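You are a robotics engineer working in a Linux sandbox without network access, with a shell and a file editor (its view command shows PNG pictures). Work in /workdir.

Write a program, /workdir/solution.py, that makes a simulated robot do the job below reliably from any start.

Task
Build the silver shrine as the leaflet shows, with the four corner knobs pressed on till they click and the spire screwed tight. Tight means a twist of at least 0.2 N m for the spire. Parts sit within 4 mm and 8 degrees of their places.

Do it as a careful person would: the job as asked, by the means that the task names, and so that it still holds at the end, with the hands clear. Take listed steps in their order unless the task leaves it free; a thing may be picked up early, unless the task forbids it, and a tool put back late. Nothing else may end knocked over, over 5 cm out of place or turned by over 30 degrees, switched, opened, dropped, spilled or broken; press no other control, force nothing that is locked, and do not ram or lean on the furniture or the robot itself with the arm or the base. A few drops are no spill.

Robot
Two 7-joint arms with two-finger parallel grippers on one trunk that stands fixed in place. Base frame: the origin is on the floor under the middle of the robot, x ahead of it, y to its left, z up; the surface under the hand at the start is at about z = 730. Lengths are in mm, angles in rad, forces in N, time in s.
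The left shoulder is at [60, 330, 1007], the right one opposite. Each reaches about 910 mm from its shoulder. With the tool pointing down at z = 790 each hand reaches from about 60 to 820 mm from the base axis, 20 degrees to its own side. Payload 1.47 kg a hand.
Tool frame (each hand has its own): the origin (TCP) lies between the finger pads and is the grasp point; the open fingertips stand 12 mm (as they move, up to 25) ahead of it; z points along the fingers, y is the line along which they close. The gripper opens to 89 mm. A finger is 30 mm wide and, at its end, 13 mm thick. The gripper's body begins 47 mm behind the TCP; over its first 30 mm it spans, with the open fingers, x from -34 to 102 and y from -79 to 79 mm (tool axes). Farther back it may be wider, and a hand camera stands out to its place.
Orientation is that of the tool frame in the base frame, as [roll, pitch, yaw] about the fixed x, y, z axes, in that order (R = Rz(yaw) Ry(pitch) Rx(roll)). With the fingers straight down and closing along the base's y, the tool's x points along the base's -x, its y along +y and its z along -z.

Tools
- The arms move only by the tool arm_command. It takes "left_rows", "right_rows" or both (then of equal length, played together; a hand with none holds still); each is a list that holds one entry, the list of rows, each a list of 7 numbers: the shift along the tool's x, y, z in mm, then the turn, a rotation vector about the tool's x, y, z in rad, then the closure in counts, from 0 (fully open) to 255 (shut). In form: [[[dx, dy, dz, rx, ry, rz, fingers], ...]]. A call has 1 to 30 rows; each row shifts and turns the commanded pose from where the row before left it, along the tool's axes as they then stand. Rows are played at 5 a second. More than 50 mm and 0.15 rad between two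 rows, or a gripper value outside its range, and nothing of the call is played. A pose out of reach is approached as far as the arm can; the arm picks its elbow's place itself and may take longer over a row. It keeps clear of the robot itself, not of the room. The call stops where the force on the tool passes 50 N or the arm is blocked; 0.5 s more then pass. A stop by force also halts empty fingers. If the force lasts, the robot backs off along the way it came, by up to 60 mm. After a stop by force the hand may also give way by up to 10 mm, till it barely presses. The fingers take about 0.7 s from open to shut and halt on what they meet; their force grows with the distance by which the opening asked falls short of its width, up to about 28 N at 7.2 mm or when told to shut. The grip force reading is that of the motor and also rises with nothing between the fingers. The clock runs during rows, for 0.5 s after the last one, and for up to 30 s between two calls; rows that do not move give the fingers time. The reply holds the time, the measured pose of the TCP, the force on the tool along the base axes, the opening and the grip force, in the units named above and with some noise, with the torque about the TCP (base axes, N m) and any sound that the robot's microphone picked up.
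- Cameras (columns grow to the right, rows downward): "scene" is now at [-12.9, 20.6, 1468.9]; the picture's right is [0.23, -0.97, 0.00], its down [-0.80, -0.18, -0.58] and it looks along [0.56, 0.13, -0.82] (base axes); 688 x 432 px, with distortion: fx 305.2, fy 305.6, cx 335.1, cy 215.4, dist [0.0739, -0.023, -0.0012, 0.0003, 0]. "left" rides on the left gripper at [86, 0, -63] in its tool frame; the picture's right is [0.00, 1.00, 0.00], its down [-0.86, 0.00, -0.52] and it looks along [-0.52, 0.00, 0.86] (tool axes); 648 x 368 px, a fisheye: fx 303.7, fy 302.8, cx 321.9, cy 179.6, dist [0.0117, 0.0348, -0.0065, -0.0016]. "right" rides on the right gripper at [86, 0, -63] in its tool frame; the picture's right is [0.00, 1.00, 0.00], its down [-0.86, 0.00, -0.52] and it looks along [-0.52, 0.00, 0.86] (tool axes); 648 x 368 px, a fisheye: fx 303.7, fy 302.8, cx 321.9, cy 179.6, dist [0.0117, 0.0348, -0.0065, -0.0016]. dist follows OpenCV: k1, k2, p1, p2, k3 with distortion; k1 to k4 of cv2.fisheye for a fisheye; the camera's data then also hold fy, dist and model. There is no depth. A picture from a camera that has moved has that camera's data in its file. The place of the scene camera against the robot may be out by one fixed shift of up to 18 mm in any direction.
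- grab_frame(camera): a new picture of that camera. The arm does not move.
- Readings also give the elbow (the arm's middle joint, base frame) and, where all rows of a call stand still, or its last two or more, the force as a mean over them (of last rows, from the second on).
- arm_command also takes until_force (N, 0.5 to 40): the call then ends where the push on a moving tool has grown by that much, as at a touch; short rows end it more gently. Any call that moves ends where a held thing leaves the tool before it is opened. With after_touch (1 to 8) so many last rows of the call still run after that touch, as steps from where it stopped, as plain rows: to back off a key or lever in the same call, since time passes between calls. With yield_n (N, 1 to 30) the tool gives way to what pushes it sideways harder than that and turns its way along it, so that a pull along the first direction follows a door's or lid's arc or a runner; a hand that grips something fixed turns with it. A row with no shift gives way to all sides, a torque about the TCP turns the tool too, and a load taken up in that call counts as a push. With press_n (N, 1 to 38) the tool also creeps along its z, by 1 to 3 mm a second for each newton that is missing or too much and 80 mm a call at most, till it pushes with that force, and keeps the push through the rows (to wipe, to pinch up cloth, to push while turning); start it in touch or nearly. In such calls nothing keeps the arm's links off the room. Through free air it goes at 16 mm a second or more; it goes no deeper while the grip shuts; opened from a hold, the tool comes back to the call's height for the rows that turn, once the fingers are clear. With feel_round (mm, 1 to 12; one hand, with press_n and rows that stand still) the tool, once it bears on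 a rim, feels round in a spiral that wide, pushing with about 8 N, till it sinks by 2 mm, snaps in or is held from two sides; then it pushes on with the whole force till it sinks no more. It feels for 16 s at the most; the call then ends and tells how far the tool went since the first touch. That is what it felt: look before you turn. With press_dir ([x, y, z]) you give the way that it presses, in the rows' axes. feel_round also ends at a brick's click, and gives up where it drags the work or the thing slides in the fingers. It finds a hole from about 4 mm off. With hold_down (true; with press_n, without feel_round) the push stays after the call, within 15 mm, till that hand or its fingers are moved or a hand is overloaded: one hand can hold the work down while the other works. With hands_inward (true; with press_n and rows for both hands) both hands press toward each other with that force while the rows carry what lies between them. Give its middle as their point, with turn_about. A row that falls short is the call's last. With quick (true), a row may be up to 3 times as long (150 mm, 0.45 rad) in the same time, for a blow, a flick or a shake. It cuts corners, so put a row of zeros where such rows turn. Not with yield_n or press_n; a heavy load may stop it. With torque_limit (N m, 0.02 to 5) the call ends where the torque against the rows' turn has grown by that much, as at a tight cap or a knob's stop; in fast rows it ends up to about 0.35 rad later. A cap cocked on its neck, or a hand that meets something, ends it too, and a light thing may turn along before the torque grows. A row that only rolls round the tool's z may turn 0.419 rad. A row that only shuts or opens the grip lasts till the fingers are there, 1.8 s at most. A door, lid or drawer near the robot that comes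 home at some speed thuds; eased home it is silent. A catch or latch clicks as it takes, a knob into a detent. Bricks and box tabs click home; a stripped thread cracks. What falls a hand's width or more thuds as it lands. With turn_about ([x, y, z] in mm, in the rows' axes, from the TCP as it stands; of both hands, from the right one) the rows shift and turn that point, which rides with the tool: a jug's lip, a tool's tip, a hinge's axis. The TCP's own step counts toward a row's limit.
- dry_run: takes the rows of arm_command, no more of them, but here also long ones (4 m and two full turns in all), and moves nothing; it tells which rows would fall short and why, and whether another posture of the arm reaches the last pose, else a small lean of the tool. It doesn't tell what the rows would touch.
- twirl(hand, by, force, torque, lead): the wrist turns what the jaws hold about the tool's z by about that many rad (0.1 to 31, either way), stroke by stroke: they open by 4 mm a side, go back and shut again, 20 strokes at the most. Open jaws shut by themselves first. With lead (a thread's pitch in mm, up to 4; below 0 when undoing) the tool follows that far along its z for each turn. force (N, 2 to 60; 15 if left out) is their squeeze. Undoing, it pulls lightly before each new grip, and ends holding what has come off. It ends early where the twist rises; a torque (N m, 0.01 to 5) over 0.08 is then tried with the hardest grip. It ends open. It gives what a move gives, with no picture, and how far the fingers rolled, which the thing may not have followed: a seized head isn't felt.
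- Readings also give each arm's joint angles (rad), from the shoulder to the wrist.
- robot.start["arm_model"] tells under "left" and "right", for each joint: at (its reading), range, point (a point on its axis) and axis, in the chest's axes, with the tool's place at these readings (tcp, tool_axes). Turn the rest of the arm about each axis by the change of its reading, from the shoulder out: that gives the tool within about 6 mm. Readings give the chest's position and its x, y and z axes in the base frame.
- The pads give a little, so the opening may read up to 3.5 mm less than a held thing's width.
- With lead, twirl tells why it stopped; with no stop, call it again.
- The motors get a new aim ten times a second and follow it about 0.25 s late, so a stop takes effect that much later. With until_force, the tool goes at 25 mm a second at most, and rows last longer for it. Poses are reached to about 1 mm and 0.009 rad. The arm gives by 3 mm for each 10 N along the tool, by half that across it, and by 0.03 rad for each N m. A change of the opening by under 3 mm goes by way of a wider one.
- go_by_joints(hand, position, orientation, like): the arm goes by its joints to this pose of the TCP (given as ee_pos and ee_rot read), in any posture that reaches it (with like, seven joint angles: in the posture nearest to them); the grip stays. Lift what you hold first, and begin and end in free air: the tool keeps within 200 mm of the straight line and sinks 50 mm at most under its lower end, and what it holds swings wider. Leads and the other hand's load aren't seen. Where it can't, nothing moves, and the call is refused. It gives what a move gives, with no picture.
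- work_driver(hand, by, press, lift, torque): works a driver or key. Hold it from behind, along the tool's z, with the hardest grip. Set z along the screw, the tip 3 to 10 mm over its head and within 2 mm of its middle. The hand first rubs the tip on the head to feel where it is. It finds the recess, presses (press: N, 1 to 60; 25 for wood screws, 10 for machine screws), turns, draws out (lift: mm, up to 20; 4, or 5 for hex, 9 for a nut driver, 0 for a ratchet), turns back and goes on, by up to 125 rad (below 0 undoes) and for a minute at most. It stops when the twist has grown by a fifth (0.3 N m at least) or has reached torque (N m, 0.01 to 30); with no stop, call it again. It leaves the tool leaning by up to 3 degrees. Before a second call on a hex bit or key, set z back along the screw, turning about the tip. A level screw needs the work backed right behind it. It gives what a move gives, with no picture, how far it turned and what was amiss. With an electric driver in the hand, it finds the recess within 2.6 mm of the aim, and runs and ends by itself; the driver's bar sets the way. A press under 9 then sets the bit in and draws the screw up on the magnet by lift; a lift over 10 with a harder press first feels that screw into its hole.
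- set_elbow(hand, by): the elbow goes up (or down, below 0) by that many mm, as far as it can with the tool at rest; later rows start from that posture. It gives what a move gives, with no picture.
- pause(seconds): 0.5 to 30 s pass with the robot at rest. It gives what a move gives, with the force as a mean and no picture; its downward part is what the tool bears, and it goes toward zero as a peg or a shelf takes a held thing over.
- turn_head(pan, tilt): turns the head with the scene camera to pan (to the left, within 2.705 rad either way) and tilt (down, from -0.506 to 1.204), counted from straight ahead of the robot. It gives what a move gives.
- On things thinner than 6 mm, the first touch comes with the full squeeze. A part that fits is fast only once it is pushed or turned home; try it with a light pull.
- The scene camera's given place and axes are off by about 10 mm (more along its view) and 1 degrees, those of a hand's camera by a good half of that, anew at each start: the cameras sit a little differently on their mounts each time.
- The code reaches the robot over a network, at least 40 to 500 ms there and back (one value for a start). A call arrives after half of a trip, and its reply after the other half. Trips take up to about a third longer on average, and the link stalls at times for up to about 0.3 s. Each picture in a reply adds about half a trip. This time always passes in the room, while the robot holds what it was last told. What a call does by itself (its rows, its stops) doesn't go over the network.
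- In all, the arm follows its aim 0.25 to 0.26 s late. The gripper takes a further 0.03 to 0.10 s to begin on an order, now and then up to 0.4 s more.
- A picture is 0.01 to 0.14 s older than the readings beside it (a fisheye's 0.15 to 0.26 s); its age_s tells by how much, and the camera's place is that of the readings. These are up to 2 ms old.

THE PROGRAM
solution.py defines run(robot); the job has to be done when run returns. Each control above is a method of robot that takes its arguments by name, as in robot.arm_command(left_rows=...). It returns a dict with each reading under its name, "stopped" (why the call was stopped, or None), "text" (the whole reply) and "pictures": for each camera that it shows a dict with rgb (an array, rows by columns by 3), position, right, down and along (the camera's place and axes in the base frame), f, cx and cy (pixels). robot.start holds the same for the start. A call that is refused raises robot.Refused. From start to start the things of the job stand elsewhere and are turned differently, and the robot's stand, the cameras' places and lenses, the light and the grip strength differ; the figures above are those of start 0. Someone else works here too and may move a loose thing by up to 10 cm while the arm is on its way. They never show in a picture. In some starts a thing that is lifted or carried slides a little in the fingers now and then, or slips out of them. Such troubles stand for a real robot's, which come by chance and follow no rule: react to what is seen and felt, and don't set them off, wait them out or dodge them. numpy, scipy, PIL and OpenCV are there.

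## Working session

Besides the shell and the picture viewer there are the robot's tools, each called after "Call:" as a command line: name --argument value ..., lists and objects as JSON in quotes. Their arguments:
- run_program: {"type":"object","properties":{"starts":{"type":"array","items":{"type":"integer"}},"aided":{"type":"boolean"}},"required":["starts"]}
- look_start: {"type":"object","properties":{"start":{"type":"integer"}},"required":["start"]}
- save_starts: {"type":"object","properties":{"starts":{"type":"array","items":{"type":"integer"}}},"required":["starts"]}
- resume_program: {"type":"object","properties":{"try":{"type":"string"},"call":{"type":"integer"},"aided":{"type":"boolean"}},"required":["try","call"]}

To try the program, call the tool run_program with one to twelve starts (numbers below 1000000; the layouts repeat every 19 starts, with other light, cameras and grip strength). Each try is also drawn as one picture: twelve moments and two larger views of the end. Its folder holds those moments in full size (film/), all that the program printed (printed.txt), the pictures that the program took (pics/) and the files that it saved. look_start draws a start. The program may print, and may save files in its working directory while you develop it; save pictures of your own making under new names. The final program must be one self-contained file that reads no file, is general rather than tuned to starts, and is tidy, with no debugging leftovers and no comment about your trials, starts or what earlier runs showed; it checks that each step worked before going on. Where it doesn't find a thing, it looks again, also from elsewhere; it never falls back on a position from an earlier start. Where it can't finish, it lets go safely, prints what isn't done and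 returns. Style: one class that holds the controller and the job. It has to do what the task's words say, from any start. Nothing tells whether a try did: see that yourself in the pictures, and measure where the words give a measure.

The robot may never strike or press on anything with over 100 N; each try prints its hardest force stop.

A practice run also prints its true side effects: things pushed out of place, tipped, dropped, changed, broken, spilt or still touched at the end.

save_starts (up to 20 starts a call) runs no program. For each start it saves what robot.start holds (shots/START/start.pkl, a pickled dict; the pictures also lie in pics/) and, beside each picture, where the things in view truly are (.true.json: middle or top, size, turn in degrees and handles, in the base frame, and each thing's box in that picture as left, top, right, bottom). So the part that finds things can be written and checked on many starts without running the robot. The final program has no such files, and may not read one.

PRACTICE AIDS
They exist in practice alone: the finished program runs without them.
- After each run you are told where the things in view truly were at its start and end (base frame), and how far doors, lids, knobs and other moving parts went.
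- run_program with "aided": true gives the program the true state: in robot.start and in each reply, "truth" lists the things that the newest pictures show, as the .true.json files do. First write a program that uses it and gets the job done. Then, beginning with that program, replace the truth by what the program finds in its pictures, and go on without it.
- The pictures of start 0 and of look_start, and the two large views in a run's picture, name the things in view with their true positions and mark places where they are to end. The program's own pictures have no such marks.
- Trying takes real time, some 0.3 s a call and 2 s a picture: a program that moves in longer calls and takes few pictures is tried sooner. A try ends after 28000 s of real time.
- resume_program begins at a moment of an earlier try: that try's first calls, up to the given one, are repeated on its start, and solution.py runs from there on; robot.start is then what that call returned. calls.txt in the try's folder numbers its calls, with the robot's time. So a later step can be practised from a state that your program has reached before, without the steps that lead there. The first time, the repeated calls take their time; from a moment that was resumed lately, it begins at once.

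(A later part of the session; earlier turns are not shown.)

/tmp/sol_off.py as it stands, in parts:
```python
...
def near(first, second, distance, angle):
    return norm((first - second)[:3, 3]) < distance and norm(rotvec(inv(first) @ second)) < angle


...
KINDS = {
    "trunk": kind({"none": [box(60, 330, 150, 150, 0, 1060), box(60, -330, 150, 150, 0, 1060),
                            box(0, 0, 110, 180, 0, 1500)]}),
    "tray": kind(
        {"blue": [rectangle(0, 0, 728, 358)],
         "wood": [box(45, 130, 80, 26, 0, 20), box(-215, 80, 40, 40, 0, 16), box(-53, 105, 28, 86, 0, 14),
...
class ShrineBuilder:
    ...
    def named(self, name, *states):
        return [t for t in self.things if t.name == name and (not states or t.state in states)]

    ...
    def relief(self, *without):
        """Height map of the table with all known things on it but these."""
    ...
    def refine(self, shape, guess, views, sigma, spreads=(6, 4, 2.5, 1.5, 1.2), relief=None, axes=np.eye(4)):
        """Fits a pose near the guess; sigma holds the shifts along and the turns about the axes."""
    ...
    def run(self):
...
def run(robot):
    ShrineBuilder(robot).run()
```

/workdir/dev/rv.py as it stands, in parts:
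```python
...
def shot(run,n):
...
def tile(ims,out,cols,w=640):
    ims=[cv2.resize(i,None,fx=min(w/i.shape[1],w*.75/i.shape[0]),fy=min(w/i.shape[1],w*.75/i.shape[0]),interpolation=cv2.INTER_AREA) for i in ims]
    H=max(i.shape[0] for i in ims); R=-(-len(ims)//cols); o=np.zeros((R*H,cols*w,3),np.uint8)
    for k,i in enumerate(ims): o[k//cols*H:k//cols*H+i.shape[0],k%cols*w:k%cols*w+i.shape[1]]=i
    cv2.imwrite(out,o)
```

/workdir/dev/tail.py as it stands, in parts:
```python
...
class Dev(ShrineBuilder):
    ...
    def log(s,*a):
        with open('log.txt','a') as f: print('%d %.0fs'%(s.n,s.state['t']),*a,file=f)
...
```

```bash
cd /workdir/dev; export OMP_NUM_THREADS=1 OPENBLAS_NUM_THREADS=1; cat > st.py <<'E'
from rv import *
import re,collections
R=collections.defaultdict(list)
for d in sorted(glob.glob('/workdir/runs/028_*'))[int(sys.argv[1])::2]:
    L=open(d+'/log.txt').read().split('\n'); prev=None; name=None; armed=False; run=d.split('/')[-1]
    for l in L:
        if 'PLAN' in l and 'NO' not in l: name=l.split()[3]; st='STATION' in l
        if 'sink True' in l and not st: armed=True
        if 'TROUBLE' in l: armed=False
        m=re.search(r'track p(\d+)',l)
        if m and armed:
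            armed=False; b,v=shot(run,int(m[1]))
            old=shot(run,prev) if prev else None
            M=[t for t in b.named(name,'mounted') if old is None or not any(near(t.pose,u.pose,8,4) for u in old[0].named(name,'mounted'))]
            if M:
                t=M[0]; S=(1.2,1.2,.5,.01,.01,.02)
                f=b.refine(t.kind,t.pose,[v],S,(2.5,1.5,1.2),b.relief(t))
                g=old[0].refine(t.kind,t.pose,[old[1]],S,(2.5,1.5,1.2),b.relief(t)).score if old else 0
                R[name].append((f.score,g,run[-3:]))
        if m and l.split()[3]==m[0].split()[1]: prev=int(m[1])
for k,v in R.items(): print(k,' '.join('%s:%.2f/%.2f'%(r,a,b) for a,b,r in v))
E
(python3 st.py 0 > /tmp/s0.txt &); python3 st.py 1; sleep 8; cat /tmp/s0.txt
```

```text
arch 114:0.18/0.00 117:0.20/0.00 123:0.21/0.00 126:0.16/0.00 128:0.18/0.00
seat 114:0.24/0.02 117:0.33/0.02 123:0.32/0.02 126:0.24/0.02 128:0.24/0.01
cushion 114:0.82/0.06 117:0.86/0.05 123:0.85/0.05 126:0.76/0.06 128:0.76/0.04
vase 114:0.04/0.01 114:0.04/0.01 117:0.03/0.00 117:0.03/0.00 123:0.03/0.01 123:0.03/0.01 126:0.03/0.00 126:0.03/0.00 128:0.02/0.00 128:0.03/0.00
railing 114:0.04/0.00 114:0.04/0.01 117:0.04/0.01 117:0.04/0.01 123:0.03/0.01 123:0.03/0.01 126:0.02/0.01 126:0.03/0.01 128:0.03/0.01 128:0.03/0.01
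pillar 114:0.28/0.02 114:0.30/0.03 114:0.10/0.04 114:0.07/0.02 117:0.33/0.02 117:0.31/0.04 117:0.28/0.02 117:0.31/0.02 123:0.35/0.02 123:0.25/0.02 123:0.35/0.03 123:0.32/0.02 126:0.27/0.02 126:0.20/0.02 126:0.29/0.01 126:0.26/0.02 128:0.27/0.02 128:0.13/0.02 128:0.20/0.00 128:0.27/0.03
canopy 114:0.35/0.03 117:0.45/0.03 123:0.41/0.02 126:0.39/0.06 128:0.18/0.03
knob 114:0.30/0.02 114:0.16/0.03 114:0.07/0.19 114:0.31/0.02 117:0.48/0.08 117:0.39/0.03 117:0.33/0.02 117:0.31/0.02 123:0.28/0.03 123:0.35/0.02 123:0.27/0.03 123:0.32/0.02 126:0.17/0.11 126:0.16/0.02 126:0.26/0.02 126:0.16/0.13
gable 114:0.22/0.05 114:0.23/0.01 117:0.30/0.02 117:0.34/0.01 123:0.30/0.04 123:0.31/0.01 126:0.06/0.01 126:0.28/0.02
dome 114:0.06/0.02 117:0.08/0.02 123:0.07/0.03 126:0.03/0.03
spire 123:0.20/0.02
arch 105:0.18/0.00 115:0.20/0.00 119:0.15/0.00 122:0.21/0.00 124:0.18/0.00 127:0.20/0.00
seat 105:0.23/0.02 115:0.30/0.02 119:0.26/0.02 122:0.30/0.02 124:0.29/0.02 127:0.27/0.02
cushion 105:0.76/0.05 115:0.83/0.06 119:0.77/0.05 122:0.83/0.06 124:0.86/0.06 127:0.82/0.05
vase 105:0.03/0.01 105:0.03/0.00 115:0.03/0.00 115:0.04/0.01 119:0.03/0.00 119:0.02/0.00 122:0.04/0.00 122:0.03/0.00 124:0.03/0.01 124:0.03/0.01 127:0.03/0.00 127:0.03/0.00
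railing 105:0.05/0.00 105:0.04/0.01 115:0.03/0.02 115:0.03/0.01 119:0.03/0.01 119:0.03/0.01 122:0.03/0.01 122:0.04/0.01 124:0.05/0.00 124:0.05/0.01 127:0.03/0.01 127:0.03/0.01
pillar 105:0.25/0.02 105:0.24/0.02 105:0.10/0.02 105:0.06/0.01 115:0.31/0.02 115:0.02/0.01 115:0.12/0.03 115:0.01/0.01 119:0.28/0.01 119:0.26/0.01 119:0.22/0.02 119:0.25/0.02 122:0.34/0.01 122:0.27/0.02 122:0.19/0.02 122:0.25/0.02 124:0.12/0.02 124:0.31/0.03 124:0.06/0.01 124:0.33/0.03 127:0.31/0.03 127:0.24/0.03 127:0.29/0.03 127:0.27/0.04
canopy 105:0.32/0.04 115:0.42/0.04 119:0.20/0.05 122:0.42/0.03 124:0.16/0.04 127:0.44/0.07
knob 105:0.03/0.08 105:0.21/0.17 105:0.33/0.03 105:0.36/0.03 115:0.25/0.02 115:0.18/0.02 115:0.22/0.02 115:0.33/0.01 119:0.25/0.03 119:0.20/0.06 119:0.27/0.02 119:0.22/0.15 122:0.30/0.02 122:0.24/0.03 122:0.36/0.01 122:0.32/0.08 127:0.29/0.03 127:0.47/0.03 127:0.27/0.03 127:0.33/0.20
gable 105:0.33/0.03 105:0.21/0.02 115:0.09/0.02 115:0.30/0.01 119:0.07/0.00 119:0.28/0.02 122:0.33/0.02 122:0.10/0.02 127:0.12/0.03 127:0.33/0.02
dome 105:0.05/0.03 115:0.06/0.03 119:0.07/0.03 122:0.06/0.01 127:0.06/0.02
spire 119:0.18/0.02 122:0.25/0.03 127:0.20/0.02
```

```bash
cd /workdir/dev; export OMP_NUM_THREADS=1 OPENBLAS_NUM_THREADS=1; cat fd.py; cat kin.py; python3 - <<'E'
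from rv import *
b,v=shot('028_start121',50); ims=[shot('028_start121',n)[1].rgb[:,:,::-1] for n in (48,49,50,57)]
tile(ims,'/tmp/a.png',2,w=648)
print({k:len(x.points) for k,x in KINDS.items()})
E
```

```text
from fz import *
ims=[]
for a in sys.argv[1:]:
    name,seed=a.split(':'); b,part,base,P=trial(name,int(seed)); sh=part.kind
    rate=b.rater(sh,[part.pose]+[base.pose@p for p in P],[part]); R=b.relief(part); maps=[widened(R,m) for m,_ in MARGINS]
    st={'slant':0,'corner':0,'crowd':0,'arm':0,'ok':0}
    for g in sh.grips:
        for T in part.pose@g.tools:
            if slant(T)==np.inf: k='slant'
            elif not above(R,apply(T,np.vstack(finger_pieces(g.width)))): k='corner'
            elif b.crowding(maps,T,g.width,g.width+8)==np.inf: k='crowd'
            elif min(b.strain(h,T,maps[0])+b.strain(h,shifted(T,50*approach(T)),maps[0]) for h in SIDE)==np.inf: k='arm'
            else: k='ok'
            st[k]+=1
    print(a,np.round(b.centre(part)),int(np.degrees(tilt(part.pose))),st)
    c=cell_of(b.centre(part)); im=cv2.applyColorMap(np.uint8(np.clip((R-730)*1.4,0,255)),cv2.COLORMAP_JET)
    for q in apply(part.pose,dense(sh)+com(sh)): im[cell_of(q)]=255
    im=np.pad(im,((100,100),(100,100),(0,0)))[c[0]:c[0]+200,c[1]:c[1]+200]; im=np.ascontiguousarray(im); cv2.putText(im,a,(2,12),0,.45,(255,255,255)); ims.append(im)
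from rv import tile
tile(ims,'/tmp/a.png',5,266)
"""kinematic dry run of the whole job on a saved layout"""
from off import *
from model15 import MODEL
class Rb:
    Refused=ValueError
    start={'arm_model':MODEL,'chest position':[0,0,1007.1],'chest axes':np.eye(3).tolist()}
class Kin(ShrineBuilder):
    def __init__(s,world):
        super().__init__(Rb); s.calibrated=True; s.out=[]; s.calls=0; s.w={h:0 for h in SIDE}
        s.add('trunk',np.eye(4),'fixed')
        for n,T,st in world: s.add(n,T,st)
        s.tray=s.named('tray')[0]; s.platform=s.named('platform')[0]
        for h in SIDE: s.set(h,s.rest_pose(h)); s.state[h+'_width']=OPEN
    def set(s,h,T,q=None):
        s.state[h+'_ee_pos']=T[:3,3]; s.state[h+'_ee_rot']=Rotation.from_matrix(T[:3,:3]).as_euler('xyz')
        q=s.posture(h,T) if q is None else q
        if q is None: s.out.append('NOIK %s %s'%(h,np.round(T[:3,3])))
        else: s.state[h+'_joint angles']=q
    def command(s,tool,**k):
        s.calls+=1; s.state['text']='torque asked for'
        if tool=='go_by_joints': s.set(k['hand'],pose(k['position'],Rotation.from_euler('xyz',k['orientation']).as_matrix()),np.array(k['like']))
        if tool=='arm_command':
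            for h in SIDE:
                if h+'_rows' in k:
                    T=s.tcp(h)
                    for r in k[h+'_rows'][0]: T=T@twist(np.array(r[:6]))
                    s.set(h,T); s.state[h+'_width']=s.opening[h] or s.w[h]
            if k.get('until_force')==4: return 'touch'
    def photograph(s,hand): return Record()
    def track_shrine(s,views): return 0
    def refine(s,shape,guess,*a,**k): return Record(pose=guess,score=1,scores=[1])
    def settle(s,shape,guess,*a,**k): return Record(pose=guess,score=1,scores=[1])
    def examine(s,p,a): p.state='loose'
    def sink(s,hand,goal,*a): s.line(hand,goal); return True
    def click(s,h): pass
    def close_on(s,part,move,tool): s.w[move.hand]=move.grip.width; return super().close_on(part,move,tool)
    def plan(s,*a,**k):
        t=time.time(); p=super().plan(*a,**k)
        if p: s.out.append('%s%s%.1f%s%s%s%s'%(p.part.name[:3],p.take.hand[0].upper(),p.cost,'' if not p.take.grip.lean else '/%.2f'%p.take.grip.lean,'>ST' if p.base is s.tray else '','>HO' if p.meeting is not None else '','(%ds)'%(time.time()-t) if time.time()-t>5 else ''))
        else: raise LookupError('no plan %s (%ds)'%(a[0][0].name,time.time()-t))
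        return p
    def seek(s,*a): raise LookupError('lost')
    def brace(s,h,c):
        s.w[h]=0; r=super().brace(h,c); s.out.append('brace %s'%np.round(s.joints(h),1)); return r
    def mount(s,name,*a):
        try: super().mount(name,*a)
        except (RuntimeError,LookupError) as e:
            s.out.append('FAIL %s'%e); s.held={h:None for h in SIDE}
if __name__=='__main__':
  for n in map(int,sys.argv[1:]):
    t0=time.time(); b=Kin(pickle.load(open(f'/workdir/data/world{n}.pkl','rb')))
    b.explore=lambda:None; b.run(); print(n,'%.0fs'%(time.time()-t0),' '.join(b.out),flush=True)
{'trunk': 12, 'tray': 19472, 'leaflet': 5920, 'platform': 592, 'arch': 670, 'seat': 120, 'cushion': 60, 'vase': 140, 'railing': 120, 'pillar': 190, 'canopy': 578, 'knob': 100, 'gable': 156, 'dome': 160, 'spire': 180}
```

View /tmp/a.png

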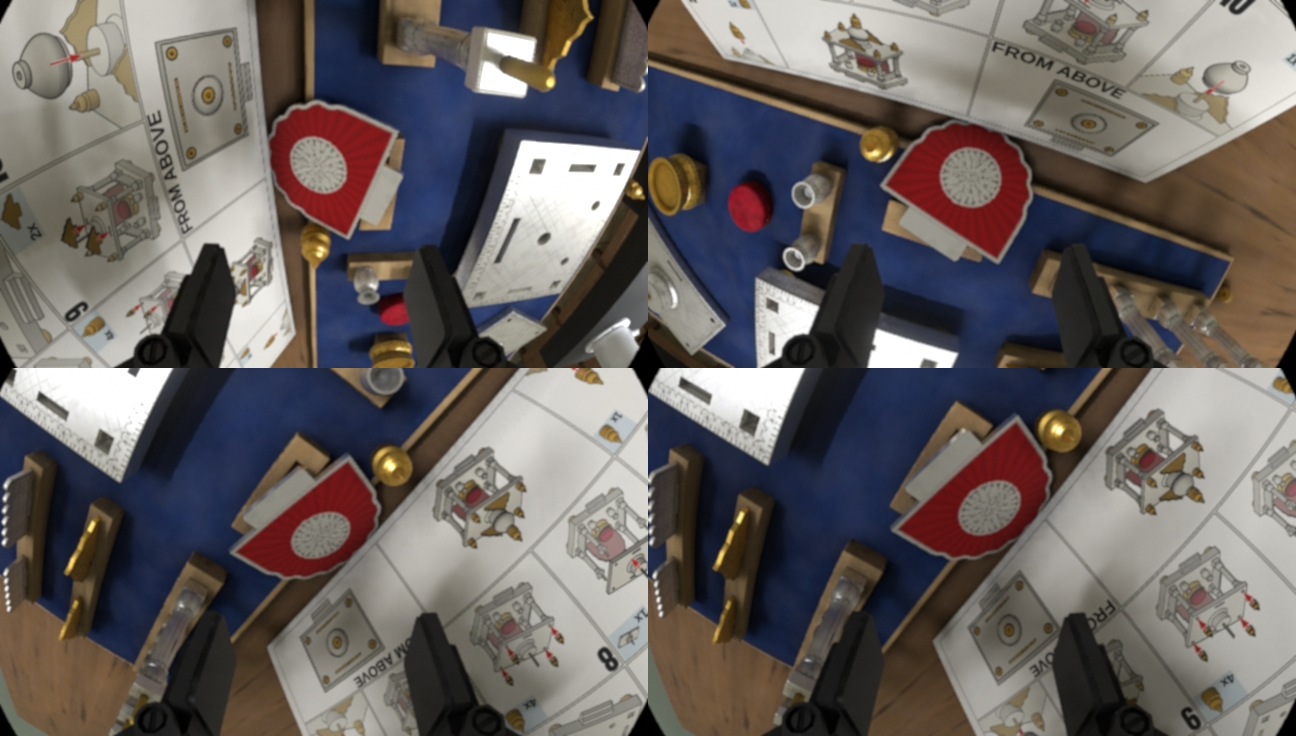

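```bash
cd /workdir; wc -l src/*.py dev/tail.py; cat src/a_head.py
```

```text
   543 src/a_head.py
   206 src/b_move.py
   210 src/c_see.py
   265 src/d_find.py
   204 src/e_plan.py
   314 src/f_job.py
   123 dev/tail.py
  1865 total
"""Builds the silver shrine of the leaflet with both arms and their hand cameras.

Lengths are in mm and angles in rad. A pose is a 4 x 4 matrix. A thing's own
frame has its origin in the middle of the face that it stands on, z upward.
"""
import functools
import itertools
from types import SimpleNamespace as Record

import cv2
import numpy as np
from numpy.linalg import inv, norm
from scipy.optimize import linear_sum_assignment
from scipy.spatial.transform import Rotation

UP = np.array([0.0, 0.0, 1.0])
SIDE = {"left": 1, "right": -1}
OTHER = {"left": "right", "right": "left"}
TABLE_Z = 730.0
MAT_Z = 745.0
PLATFORM_HEIGHT = 36.0
TRAY_HALF = np.array([370, 185])
MAP_CORNER = np.array([50, -800])
MAP_SHAPE = (1000, 1650)
CAMERA = np.array([86.0, 0.0, -63.0])
GAZE = np.array([-0.5165, 0.0, 0.8563])
OVERHEAD = 0.54  # the pitch at which a hand's camera looks straight down
OPEN = 88.8
FINGER = ((9, 8, 0), (15, 42, 8), (24, 52, 42))  # thickness, from and to how far behind the tip
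QUARTER = np.pi / 2
LEANS = (0, 0.2, -0.2, 0.4, -0.4, 0.65, -0.65, 0.9, -0.9, 1.15, -1.15, 1.36, -1.36, QUARTER, -QUARTER)
MARGINS = ((12, 0), (7, 0.3), (4, 0.8), (2, 1.6), (0, 4))  # room around the hand, and its cost
LEVEL = (3, 3, 0.05, 0.001, 0.001, 0.04)  # how far a thing that stands level may shift and turn in a fit
# Tool poses over the platform: turn, pitch, height, shift ahead and aside.
CALIBRATION_POSES = ((2.4, 0, 210, 0, 0), (1.6, 0, 210, 90, 60), (0.8, 0.5, 210, -60, -60), (0, 0, 210, 90, -60),
                     (-0.8, 0.4, 210, 0, 60), (-1.6, 0, 210, 0, 0), (-2.4, 0, 210, 90, 0), (-2.4, 0, 125, 0, 0),
                     (-0.8, 0, 125, 20, 0), (0.8, 0, 125, 0, 0), (2.4, 0, 125, 20, 0))
TINTS = {"silver": (1, 0.98, 0.94), "gold": (1, 0.75, 0.26), "red": (1, 0.22, 0.27),
         "wood": (1, 0.8, 0.56), "blue": (0.5, 0.62, 1)}


# ---------------------------------------------------------------- geometry

def rot(vector):
    return cv2.Rodrigues(np.asarray(vector, float))[0]


def rotvec(matrix):
    return cv2.Rodrigues(np.array(matrix[:3, :3]))[0][:, 0]


def pose(position=(0, 0, 0), turn=0.0):
    """Pose from a position and a yaw angle, a rotation vector or a rotation matrix."""
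    result = np.eye(4)
    turn = turn * UP if np.ndim(turn) == 0 else np.asarray(turn)
    result[:3, :3] = rot(turn) if turn.ndim == 1 else turn
    result[:3, 3] = position
    return result


def twist(x):
    return pose(x[:3], x[3:6])


def apply(frame, points):
    return np.asarray(points, float) @ frame[:3, :3].T + frame[:3, 3]


def shifted(frame, vector):
    return pose(frame[:3, 3] + vector, frame[:3, :3])


def unit(vector):
    return vector / (norm(vector, axis=-1, keepdims=True) + 1e-12)


def bearing(vector):
    return np.arctan2(vector[1], vector[0])


def tilt(frame):
    return np.arccos(np.clip(frame[2, 2], -1, 1))


def near(first, second, distance, angle):
    return norm((first - second)[:3, 3]) < distance and norm(rotvec(inv(first) @ second)) < angle


def levelled(frame, z):
    return pose((*frame[:2, 3], z), bearing(frame[:, 0]))


def downward(position, heading, pitch=0.0):
    """Tool pose with the fingers down, the camera toward heading, pitched about the jaws' line."""
    return pose(position, rot(heading * UP) @ np.diag([1.0, -1, -1]) @ rot([0, pitch, 0]))


def fingertip(width):
    """How far the fingertips stand ahead of the TCP at this opening."""
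    return np.sqrt(54.3 ** 2 - ((width - 18) / 2) ** 2) - 29.1


def around(count, first=0.0):
    return first + np.arange(count) * 2 * np.pi / count


def ramp(x, low, high):
    return np.clip((x - low) / (high - low), 0, 1)


# ------------------------------------------------------------------ shapes

def rectangle(x, y, dx, dy, z=0.0):
    return np.array([(x + a * dx / 2, y + b * dy / 2, z)
                     for a, b in ((-1, -1), (1, -1), (1, 1), (-1, 1))])


def ring(x, y, radius, z=0.0, corners=20):
    angles = around(corners)
    return np.c_[x + radius * np.cos(angles), y + radius * np.sin(angles), np.full(corners, z)]


def box(x, y, dx, dy, low, high):
    return np.vstack([rectangle(x, y, dx, dy, low), rectangle(x, y, dx, dy, high)])


def turned(*profile):
    """Convex pieces of a round body, from (radius, height) pairs."""
    return [np.vstack([ring(0, 0, *a), ring(0, 0, *b)]) for a, b in zip(profile, profile[1:])]


def cut_out(*profile):
    """Convex pieces of an upright plate, from (half width, height) pairs."""
    return [np.vstack([rectangle(0, 0, 2 * a[0], 4, a[1]), rectangle(0, 0, 2 * b[0], 4, b[1])])
            for a, b in zip(profile, profile[1:]) if b[1] > a[1]]


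def rims(*polygons):
    """Points and tangents along the rims of holes."""
    samples = []
    for polygon in polygons:
        for a, b in zip(polygon, np.roll(polygon, -1, 0)):
            count = max(1, int(norm(b - a) / 2.5))
            samples += [np.r_[a + (b - a) * (i + 0.5) / count, unit(b - a)] for i in range(count)]
    return np.array(samples)


def shell(low, high, step):
    """Points on the faces of a box."""
    axes = [np.linspace(a, b, int(np.ceil((b - a) / step)) + 1) for a, b in zip(low, high)]
    points = np.stack(np.meshgrid(*axes), -1).reshape(-1, 3)
    return points[(np.isclose(points, low) | np.isclose(points, high)).any(1)]


def finger_pieces(width):
    """The fingers and their links, in the tool frame."""
    tip = fingertip(width)
    return [box(0, side * (width + thick) / 2, 30, thick, tip - back, tip - front)
            for side in (-1, 1) for thick, back, front in FINGER]


def hand_boxes(narrow, wide):
    """Boxes (two corners, a sampling step) that the hand fills while its opening goes from narrow to wide."""
    tip = fingertip(narrow)
    boxes = [((-34, -56, -77), (34, 56, -47), 6), ((-60, -60, -128), (40, 60, -77), 6),
             ((34, -25, -128), (106, 25, -47), 6), ((-55, -55, -260), (55, 55, -128), 12),
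             ((-15, -wide / 2 - 34, -47), (15, wide / 2 + 34, min(tip - 52, -30)), 5)]
    for side, (thick, back, front) in itertools.product((-1, 1), FINGER):
        inner, outer = sorted((side * narrow / 2, side * (wide / 2 + thick)))
        boxes.append(((-15, inner, tip - back), (15, outer, tip - front), 3))
    return boxes


@functools.lru_cache(64)
def hand_points(narrow, wide):
    return np.vstack([shell(*b) for b in hand_boxes(narrow, wide)])


def in_hand(points, width, margin):
    """Whether any of these points, in a hand's tool frame, is within a margin of that hand."""
    return any(((points > np.array(low) - margin) & (points < np.array(high) + margin)).all(1).any()
               for low, high, _ in hand_boxes(width, min(width + 10, OPEN)))


def grip(width, height, lean, depth, headings, aside=0, cost=0.0, use="pass"):
    """A way to grip a part on its axis at a height, the fingertips reaching depth beyond it.

    Its use is to "mount" the part, to "stand" it elsewhere or to "pass" it to the other hand.
    """
    local = downward(height * UP, 0, lean) @ pose((aside, 0, depth - fingertip(width)))
    return Record(width=width, height=height, lean=lean, cost=cost, use=use, headings=headings,
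                  tools=np.array([pose(turn=heading) @ local for heading in headings]))


def grips(width, height, lowest, headings, leans=LEANS, cost=0.0, use="mount"):
    """The grips at a height of a part that keep the fingers above its height lowest."""
    room, found = height - lowest, []
    for lean, depth in itertools.product(leans, sorted({room, 10, 7.5, 5, 2.5})):
        most = (room - depth * np.cos(lean)) / abs(np.sin(lean)) if lean else 27 * (depth <= room)
        insets = {min(most, inset) for inset in ((15, 21, 26, 9, 4) if not lean or abs(lean) > 0.8 else (15, 9))}
        for inset in sorted(i for i in insets if i >= 3 and depth <= max(room, width / 2)):
            weakness = 1.5 * max(0, 1 - depth / max(room, 7.5 * abs(np.sin(lean)))) + abs(15 - inset) / 12
            found.append(grip(width, height, lean, depth, headings, np.copysign(1, lean) * (15 - inset),
                              cost + weakness, use))
    return found


def plate_grips(height, lowest, tab, ends=None):
    """The grips of a plate: by its faces at the top or at the tab, across the tab, and across its ends.

    ends holds the plate's width and the height at which it has it.
    """
    found = grips(4, height, lowest, around(2)) + [grip(4, -4, lean, 9, around(2)) for lean in (np.pi, 2.6, -2.6, 2.1, -2.1)]
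    spans = [((tab, -16.5), side * QUARTER, 0) for side in (-1, 1)]
    spans += itertools.product([ends] if ends else [], around(16, -np.pi), (-10, 0, 10))
    return found + [grip(*span, lean, depth, around(2, QUARTER), aside, 5 / depth + abs(aside) / 20)
                    for span, lean, aside in spans for depth in (9, 5, 1.3)]


def approach(tool):
    """The steepest direction in which open fingers can leave a part."""
    return unit(UP - tool[2, 1] * tool[:3, 1])


def slant(tools):
    """A cost for how far tool poses are from pointing down."""
    angle = np.arccos(np.clip(-tools[..., 2, 2], -1, 1))
    return np.where(angle < 1.8, 3 * angle + angle ** 2, np.inf)


def mismatch(shape, turn):
    """A cost for mounting a part turned by this much about its axis."""
    return np.where(np.cos(turn * shape.turns) < 0.999, np.inf, 0.4 * (shape.turns == 2) * (np.cos(turn) < 0))


def kind(skins, turns=0, holds=(), entry=0.0, holes=None, unseen=(), solid=None, reversible=False):
    """Describes a kind of thing.

    skins: its convex pieces by material; turns: how many turns about z look
    alike (0 if round); holds: its grips; entry: how far it sinks from first
    touch to its seat; holes: rims that show in pictures; unseen: pieces that
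    only count as obstacles; solid: pieces that stand for the whole thing as
    an obstacle; reversible: whether it is the same upside down.
    """
    pieces = solid or [p for skin in skins.values() for p in skin] + list(unseen)
    corners = np.vstack(pieces)
    low, high = corners.min(0), corners.max(0)
    points = np.vstack([shell(p.min(0), p.max(0), 12) for p in pieces]) if turns else corners[::2]
    return Record(skins=skins, turns=turns, grips=holds, entry=entry, holes=holes, pieces=pieces, points=points,
                  middle=(low + high) / 2, size=high - low, material=next(iter(skins)), stands=low[2] == 0,
                  reversible=reversible)


def attitudes(shape):
    """Turns that cover the ways in which a loose part may lie."""
    count = int(np.clip(0.4 * shape.size.max(), 16, 48))
    if shape.turns == 2 and not shape.stands:
        return [pose(turn=yaw) @ pose(turn=(lean, 0, 0)) @ pose(turn=(0, spin, 0))
                for lean, yaws in zip(np.linspace(0, QUARTER, 6), (np.arange(12) * np.pi / 12,
                                                                  *map(around, (20, 18, 14, 8, 1))))
                for yaw in yaws for spin in around(count)]
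    leanings = [(lean, 0) for lean in np.linspace(0, np.pi, 21 if shape.turns else 9)]
    if shape.turns == 2:
        leanings = list(itertools.product((0, 0.25), around(count) / 2))
    return [pose(turn=yaw) @ pose(turn=(lean, 0, 0)) @ pose(turn=spin) for lean, spin in leanings
            for yaw in around(max(1, int(count * np.sin(lean))))]


BALL = unit(shell((-1, -1, -1), (1, 1, 1), 0.5))
CORNERS = [(-75, 52), (75, 52), (-75, -52), (75, -52)]
LEAFLET_LEAN = pose(turn=(-0.5, 0, 0))
KINDS = {
    "trunk": kind({"none": [box(60, 330, 150, 150, 0, 1060), box(60, -330, 150, 150, 0, 1060),
                            box(0, 0, 110, 180, 0, 1500)]}),
    "tray": kind(
        {"blue": [rectangle(0, 0, 728, 358)],
         "wood": [box(45, 130, 80, 26, 0, 20), box(-215, 80, 40, 40, 0, 16), box(-53, 105, 28, 86, 0, 14),
                  box(237.5, 120, 205, 32, 0, 20), box(240, 20, 200, 24, 0, 20),
                  box(240, -60, 200, 24, 0, 19)]},
        turns=1, unseen=[box(0, 0, 740, 370, -15, 0), box(-605, 0, 400, 900, -15, 17),
                         box(-645, 0, 400, 900, -15, 80)]),
    "leaflet": kind(
        {"silver": [apply(LEAFLET_LEAN, box(0, 0, 424, 0, 0, 320))]}, turns=1,
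        solid=[apply(LEAFLET_LEAN, box(0, 0, 424, 4, z, z + 8)) for z in range(0, 320, 8)]),
    "platform": kind(
        {"silver": [box(0, 0, 190, 150, -24, 0)]}, turns=1,
        holes=rims(rectangle(0, 0, 190, 150), *[rectangle(x, y, 13.4, 13.4) for x, y in CORNERS],
                   rectangle(-75, 0, 7.4, 33.2), rectangle(75, 0, 7.4, 33.2), rectangle(0, 52, 53.2, 7.4),
                   ring(0, 8, 7.6), ring(-36, -42, 5.9), ring(36, -42, 5.9)),
        unseen=[box(0, -86, 70, 22, -36, -12)]),
    "arch": kind(
        {"red": cut_out((48, 3), (48, 42), (45, 58), (34, 73), (15, 84)),
         "silver": cut_out((25, -15), (25, 0), (52, 0), (52, 42), (49, 48), (49.5, 56), (47, 61), (40.5, 66),
                           (39, 72), (35, 77), (26, 81), (21, 86), (16, 88), (0, 90))},
        turns=2, entry=15, holds=plate_grips(62, 50, 50)),
    "seat": kind(
        {"gold": turned((6, -12), (6, 0), (26.5, 0), (26.5, 3), (23.5, 12.5), (26.2, 17), (28, 26))},
        entry=12, holes=rims(ring(0, 0, 23.3, 26)),
        holds=grips(56, 14, 2, around(24)) + [grip(53, 1.5, lean, 9, around(24)) for lean in (np.pi, 2.6, -2.6)]),
    "cushion": kind(
        {"red": turned((19.7, 0), (22.5, 3), (22.5, 14.5), (19.7, 18))}, reversible=True,
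        entry=6, holds=grips(45, 13.5, 8.5, around(24)) + grips(45, 11, 1.5, around(24), use="stand")),
    "vase": kind(
        {"silver": turned((4, -10), (4, 0), (8.5, 0), (9, 3), (11, 11), (10, 19), (6, 23), (9.5, 31))},
        entry=10, holds=grips(21, 11, 3, around(24)) + grips(20.5, 17, 2, around(24), LEANS[5:], 0.5)
        + [grip(width, z, -QUARTER, 7, around(24), 12) for width, z in ((18, 1.5), (20.5, 7.5))]),
    "railing": kind(
        {"silver": cut_out((15, -14), (15, 0), (39, 0), (39, 26), (35, 29))},
        turns=2, entry=14, holds=plate_grips(18, 8, 30, (78, 13))),
    "pillar": kind(
        {"silver": [box(0, 0, 10, 10, -15, 0), box(0, 0, 19, 19, 0, 13), box(0, 0, 19, 19, 97, 105)]
         + turned((8, 13), (10, 20), (10, 26), (7, 33), (7, 88), (9, 97)),
         "gold": turned((2.75, 105), (2.75, 125))},
        turns=4, entry=15,
        holds=grips(19, 101, 88, around(4), LEANS[:7])
        + [grip(14, 62, lean, depth, around(4), use="mount") for lean, depth in ((QUARTER, 7), (1.36, 5), (-1.36, 5))]
        + [grip(width, z, lean, depth, around(24), cost=abs(z - 55) / 30 + (depth < 7))
           for width, z in ((19, -2), (20, 23), (14, 48), (14, 60), (14, 73), (19, 110))
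           for lean, depth in ((-QUARTER, 7), (QUARTER, 7), (-1.1, 7), (-2.05, 7), (-1.1, 1), (2.05, 1))]),
    "canopy": kind(
        {"silver": [box(0, 0, 180, 134, 0, 12)], "gold": turned((3, 36), (3, 86))},
        turns=2, entry=20, holds=grips(48, 28, 19, around(24), LEANS[:7]),
        holes=rims(rectangle(0, 0, 180, 134, 12), *[ring(x, y, 4, 12, 12) for x, y in CORNERS],
                   rectangle(0, -52, 33.2, 7.4, 12), rectangle(0, 52, 33.2, 7.4, 12)),
        unseen=turned((30, 12), (24, 18), (24, 36))),
    "knob": kind(
        {"gold": turned((9, 0), (9, 11.5), (5.5, 12.5), (8.2, 17), (4.3, 21.5), (0, 30))},
        entry=8, holds=grips(18, 7, 2, around(24)) + grips(16.4, 17, 13, around(24), cost=1, use="stand")),
    "gable": kind(
        {"gold": cut_out((15, -12), (15, 0), (40, 0), (40, 7), (32, 12), (27.5, 19), (18, 22), (0, 37))},
        turns=2, entry=12, holds=plate_grips(21, 12, 30, (80, 3.5))),
    "dome": kind(
        {"silver": turned((23.5, 0), (23.5, 3), (26.5, 6), (28.5, 12), (27.4, 18), (24.5, 23), (19, 30),
                          (11.5, 36), (11.5, 42))},
        entry=50,
        holds=grips(56, 12, 4, around(24)) + [grip(56, 12, lean, 8, around(24)) for lean in (np.pi, -2.5, -2.0)]),
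    "spire": kind(
        {"gold": turned((12.8, 0), (12.8, 13), (7.5, 14.5), (10.5, 17), (11.5, 21), (10.5, 24),
                        (7, 27.5), (4, 31), (3, 37), (0, 42.5))},
        entry=2, holds=[grip(25.5, 7, 0, 5, around(24), use="mount")] + grips(25.5, 9, 1.5, around(24), use="stand")
        + grips(23, 21, 16, around(24), cost=1, use="stand")),
}

# Where parts stand in the tray's racks, and how many lie loose.
RACKS = {
    "arch": [pose((45, 130, 20))],
    "seat": [pose((-215, 80, 16))],
    "vase": [pose((-53, y, 14)) for y in (78, 132)],
    "railing": [pose((x, -60, 19)) for x in (185, 295)],
    "pillar": [pose((x, 120, 20)) for x in (155, 210, 265, 320)],
    "gable": [pose((x, 20, 20)) for x in (185, 295)],
}
LOOSE = {"canopy": 1, "cushion": 1, "dome": 1, "spire": 1, "knob": 4}

# The leaflet's steps: the kind of part, the thing that it goes on and its places there.
STEPS = [
    ("arch", "platform", [pose((0, 52, 0))]),
    ("seat", "platform", [pose((0, 8, 0))]),
    ("cushion", "platform", [pose((0, 8, 20))]),
    ("vase", "platform", [pose((x, -42, 0)) for x in (-36, 36)]),
    ("railing", "platform", [pose((x, 0, 0), np.pi / 2) for x in (-75, 75)]),
    ("pillar", "platform", [pose((x, y, 0)) for x, y in CORNERS]),
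    ("canopy", "platform", [pose((0, 0, 105))]),
    ("knob", "canopy", [pose((x, y, 12)) for x, y in CORNERS]),
    ("gable", "canopy", [pose((0, y, 12)) for y in (52, -52)]),
    ("dome", "canopy", [pose((0, 0, 36))]),
    ("spire", "canopy", [pose((0, 0, 84))]),
]


# ---------------------------------------------------------------- pictures

def project(lens, points):
    """Pixels of points given in a fisheye camera's frame."""
    radius = np.hypot(points[..., 0], points[..., 1]) + 1e-9
    angle = np.arctan2(radius, points[..., 2])
    t = np.minimum(angle ** 2, 2.5)
    scale = angle * (1 + t * (lens[4] + t * (lens[5] + t * (lens[6] + t * lens[7])))) / radius
    return points[..., :2] * scale[..., None] * lens[:2] + lens[2:4]


def sample(image, pixels):
    """Values of an 8-bit image, from 0 to 1, at a two-dimensional array of pixels."""
    return cv2.remap(image, pixels.astype(np.float32), None, cv2.INTER_LINEAR) / np.float32(255)


def read_picture(picture, hand):
    """Turns a hand camera's picture into masks of the materials and of what the fingers leave clear."""
    smooth = cv2.GaussianBlur(picture["rgb"].astype(np.float32), (0, 0), 0.6)
    logs, bright = np.log(smooth + 2), smooth.max(-1)
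    red, blue = logs[..., 0] - logs[..., 1], logs[..., 2] - logs[..., 1]
    mat = (blue > 0.3) & (red < 0) & (bright > 35)
    if mat.sum() > 2000:
        red = red - np.clip(np.median(red[mat]) + 0.24, -0.15, 0.15)
        blue = blue - np.clip(np.median(blue[mat]) - 0.48, -0.15, 0.15)
    dark = (bright < 52) & (abs(blue) < 0.3) & (abs(red) < 0.25)
    dark[:170] = False
    labels = cv2.connectedComponents(cv2.morphologyEx(np.uint8(dark), cv2.MORPH_OPEN, np.ones((5, 5))))[1]
    rows, columns = np.indices(dark.shape)
    hidden = (labels > 0) & np.isin(labels, labels[-4])
    hidden |= np.hypot(columns - picture["cx"], rows - picture["cy"]) > 330
    masks = {"clear": 1 - cv2.dilate(np.uint8(hidden), np.ones((5, 5))),
             "blue": ramp(blue - red, 0.25, 0.5),
             "wood": ramp(red - blue, 0.0, 0.4),
             "gold": ramp(-blue, 0.55, 0.8) * ramp(red, 0.7, 0.5),
             "red": ramp(red, 0.6, 0.9),
             "silver": ramp(abs(red - blue - 0.07), 0.4, 0.22) * ramp(bright, 25, 50),
             "glare": ramp(smooth[..., :2].min(-1), 215, 235)}
    u, _, vt = np.linalg.svd(np.array([picture["right"], picture["down"], picture["along"]], float).T)
    return Record(hand=hand, rgb=np.ascontiguousarray(picture["rgb"], np.uint8),
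                  masks={name: np.uint8(255 * mask) for name, mask in masks.items()},
                  edges={}, given=pose(picture["position"], u @ vt),
                  lens=np.array([picture["f"], picture["fy"], picture["cx"], picture["cy"],
                                 *picture["dist"][:4]]))


def outline(pieces, seen):
    """Points and tangents of the outline of convex pieces whose pose before the camera is seen."""
    facing = pose(turn=np.cross(unit(apply(seen, pieces[0].mean(0))), UP)) @ seen
    samples, sides = [], []
    for piece in pieces:
        local = apply(facing, piece)
        flat = 300 * local[:, :2] / np.maximum(local[:, 2:], 5)
        i = cv2.convexHull(np.float32(flat), returnPoints=False)[:, 0]
        j = np.append(i[1:], i[0])
        edge, run = flat[j] - flat[i], piece[j] - piece[i]
        length = norm(edge, axis=1) + 1e-9
        normal = edge[:, ::-1] * (1, -1) / length[:, None]
        sides.append(np.column_stack([normal, -(normal * flat[i]).sum(1)]))
        ends = np.cumsum(length)
        along = np.arange(1.25, ends[-1], max(2.5, ends[-1] / 800))
        k = np.searchsorted(ends, along)
        share = (1 - (ends[k] - along) / length[k])[:, None]
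        samples.append(np.column_stack([piece[i][k] + share * run[k], unit(run)[k],
                                        flat[i][k] + share * edge[k] + 0.4 * normal[k], np.ones(len(k))]))
    samples = np.vstack(samples)
    firsts = np.cumsum([0] + [len(s) for s in sides[:-1]])
    outside = np.maximum.reduceat(samples[:, 6:] @ np.vstack(sides).T, firsts, axis=1).min(1) > 0
    return samples[outside, :6]


def crossings(view, seen, samples):
    """The pixels of an outline's samples, and its tangents and outward normals there."""
    pixels = project(view.lens, apply(seen, samples[:, :3]))
    tangent = unit(project(view.lens, apply(seen, samples[:, :3] + 0.1 * samples[:, 3:])) - pixels)
    return pixels, tangent, tangent[:, ::-1] * (1, -1)


def find_edges(view, seen, samples, material, spread):
    """Looks across each sample for the picture's edge.

    Returns the samples' pixels and normals, and each edge's offset, strength and visibility.
    """
    pixels, tangent, normal = crossings(view, seen, samples)
    steps = 0.5 * np.arange(-int(5 * spread) - 5, int(5 * spread) + 6)
    at = pixels[:, None] + normal[:, None] * steps[:, None]
    colour = sum(sample(view.rgb, at + k * tangent[:, None]) for k in (-1, 0, 1)) / 3
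    change = colour[:, 4:-2] - colour[:, 2:-4] + 0.3 * (colour[:, 5:-1] - colour[:, 1:-5])
    gate = 0.3
    if material:
        tint = unit(np.array(TINTS[material]))
        change = change - 0.7 * (change @ tint)[..., None] * tint
        mask = sample(view.masks[material], at)
        if material == "gold":
            mask = np.maximum(mask, sample(view.masks["glare"], at))
        gate = 0.12 + np.clip(mask[:, :-6] - mask[:, 6:], 0, 1)
    change, steps = norm(change, axis=-1), steps[3:-3]
    strength = gate * change / (change + 0.15 * colour.mean((1, 2))[:, None] + 0.016)
    strength[:, 1:-1] *= (change[:, 1:-1] >= change[:, :-2]) & (change[:, 1:-1] > change[:, 2:])
    strength[:, [0, -1]] = 0
    best = np.clip((strength * np.exp(-0.5 * (steps / spread) ** 2)).argmax(1), 1, len(steps) - 2)
    each = np.arange(len(best))
    before, peak, after = (change[each, best + k] for k in (-1, 0, 1))
    offset = steps[best] + 0.25 * np.clip((before - after) / np.minimum(before - 2 * peak + after, -1e-9), -1, 1)
    return pixels, normal, offset, strength[each, best], sample(view.masks["clear"], at).min(1) > 0.9


def edge_maps(view, material):
    """For each of 16 outward directions, how near each pixel is to an edge of the material."""
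    if material in view.edges:
        return view.edges[material]
    colour = cv2.GaussianBlur(view.rgb.astype(np.float32) / 255, (0, 0), 0.9)
    mask = np.maximum(view.masks[material], view.masks["glare"] * (material == "gold"))
    grid = np.stack(np.indices(mask.shape)[::-1], -1)
    tint = unit(np.float32(TINTS[material]))
    slopes = [cv2.Sobel(colour, -1, dx, 1 - dx) / 5 for dx in (1, 0)]
    slopes = [slope - 0.7 * (slope @ tint)[..., None] * tint for slope in slopes]
    maps = []
    for normal in np.float32(ring(0, 0, 1, corners=16)[:, :2]):
        change = norm(slopes[0] * normal[0] + slopes[1] * normal[1], axis=-1)
        inside, outside = sample(mask, grid - 2 * normal), sample(mask, grid + 2 * normal)
        gate = 0.3 * inside + 0.7 * np.maximum(inside - outside, 0)
        strength = gate * change / (change + 0.15 * colour.mean(-1) + 0.016)
        maps.append(cv2.blur(cv2.dilate(strength, np.ones((3, 3))), (3, 3)))
    view.edges[material] = np.uint8(250 * np.array(maps))
    return view.edges[material]


def changes(view, earlier):
    """A mask of what differs from an earlier view that was taken from almost the same pose."""
    grid = np.stack(np.indices(view.rgb.shape[:2])[::-1], -1)
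    flat = (grid - view.lens[2:4]) / view.lens[:2]
    angle = norm(flat, axis=-1, keepdims=True)
    points = 280 * np.concatenate([unit(flat) * np.sin(angle), np.cos(angle)], -1)
    grid = grid + project(view.lens, apply(inv(earlier.given) @ view.given, points)) - project(view.lens, points)
    old, new = (np.log(cv2.GaussianBlur(image, (0, 0), 1) + 0.08)
                for image in (sample(earlier.rgb, grid), view.rgb / np.float32(255)))
    change = ramp(norm(new - old - np.median(new - old, (0, 1)), axis=-1), 0.18, 0.4)
    change = np.uint8(255 * change * sample(earlier.masks["clear"], grid))
    return cv2.morphologyEx(change, cv2.MORPH_OPEN, np.ones((4, 4)))


def cell_of(points):
    cells = np.clip(np.rint(points[..., :2] - MAP_CORNER).astype(int), 0, np.array(MAP_SHAPE) - 1)
    return cells[..., 0], cells[..., 1]


def heights(relief, points):
    """The relief's height under each point."""
    return relief[cell_of(points)]


def resting(relief, spots, points):
    """The spots, raised or lowered till a body with these points about each rests on the relief."""
    return np.c_[spots[:, :2], (heights(relief, spots[:, None] + points) - points[:, 2]).max(1)]


def above(relief, points):
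    return (points[:, 2] > heights(relief, points)).all()


def in_sight(relief, points, eye):
    """Which points the relief leaves in sight of the eye."""
    rays = points[:, None] + unit(eye - points)[:, None] * np.arange(3, 180, 3.0)[:, None]
    return (rays[..., 2] > heights(relief, rays) - 1.5).all(1)


def widened(relief, margin):
    square = round(0.45 * margin)
    return cv2.dilate(cv2.dilate(relief, np.ones((2 * square + 1,) * 2)),
                      cv2.getStructuringElement(cv2.MORPH_CROSS, (3, 3)), iterations=margin - square)
```

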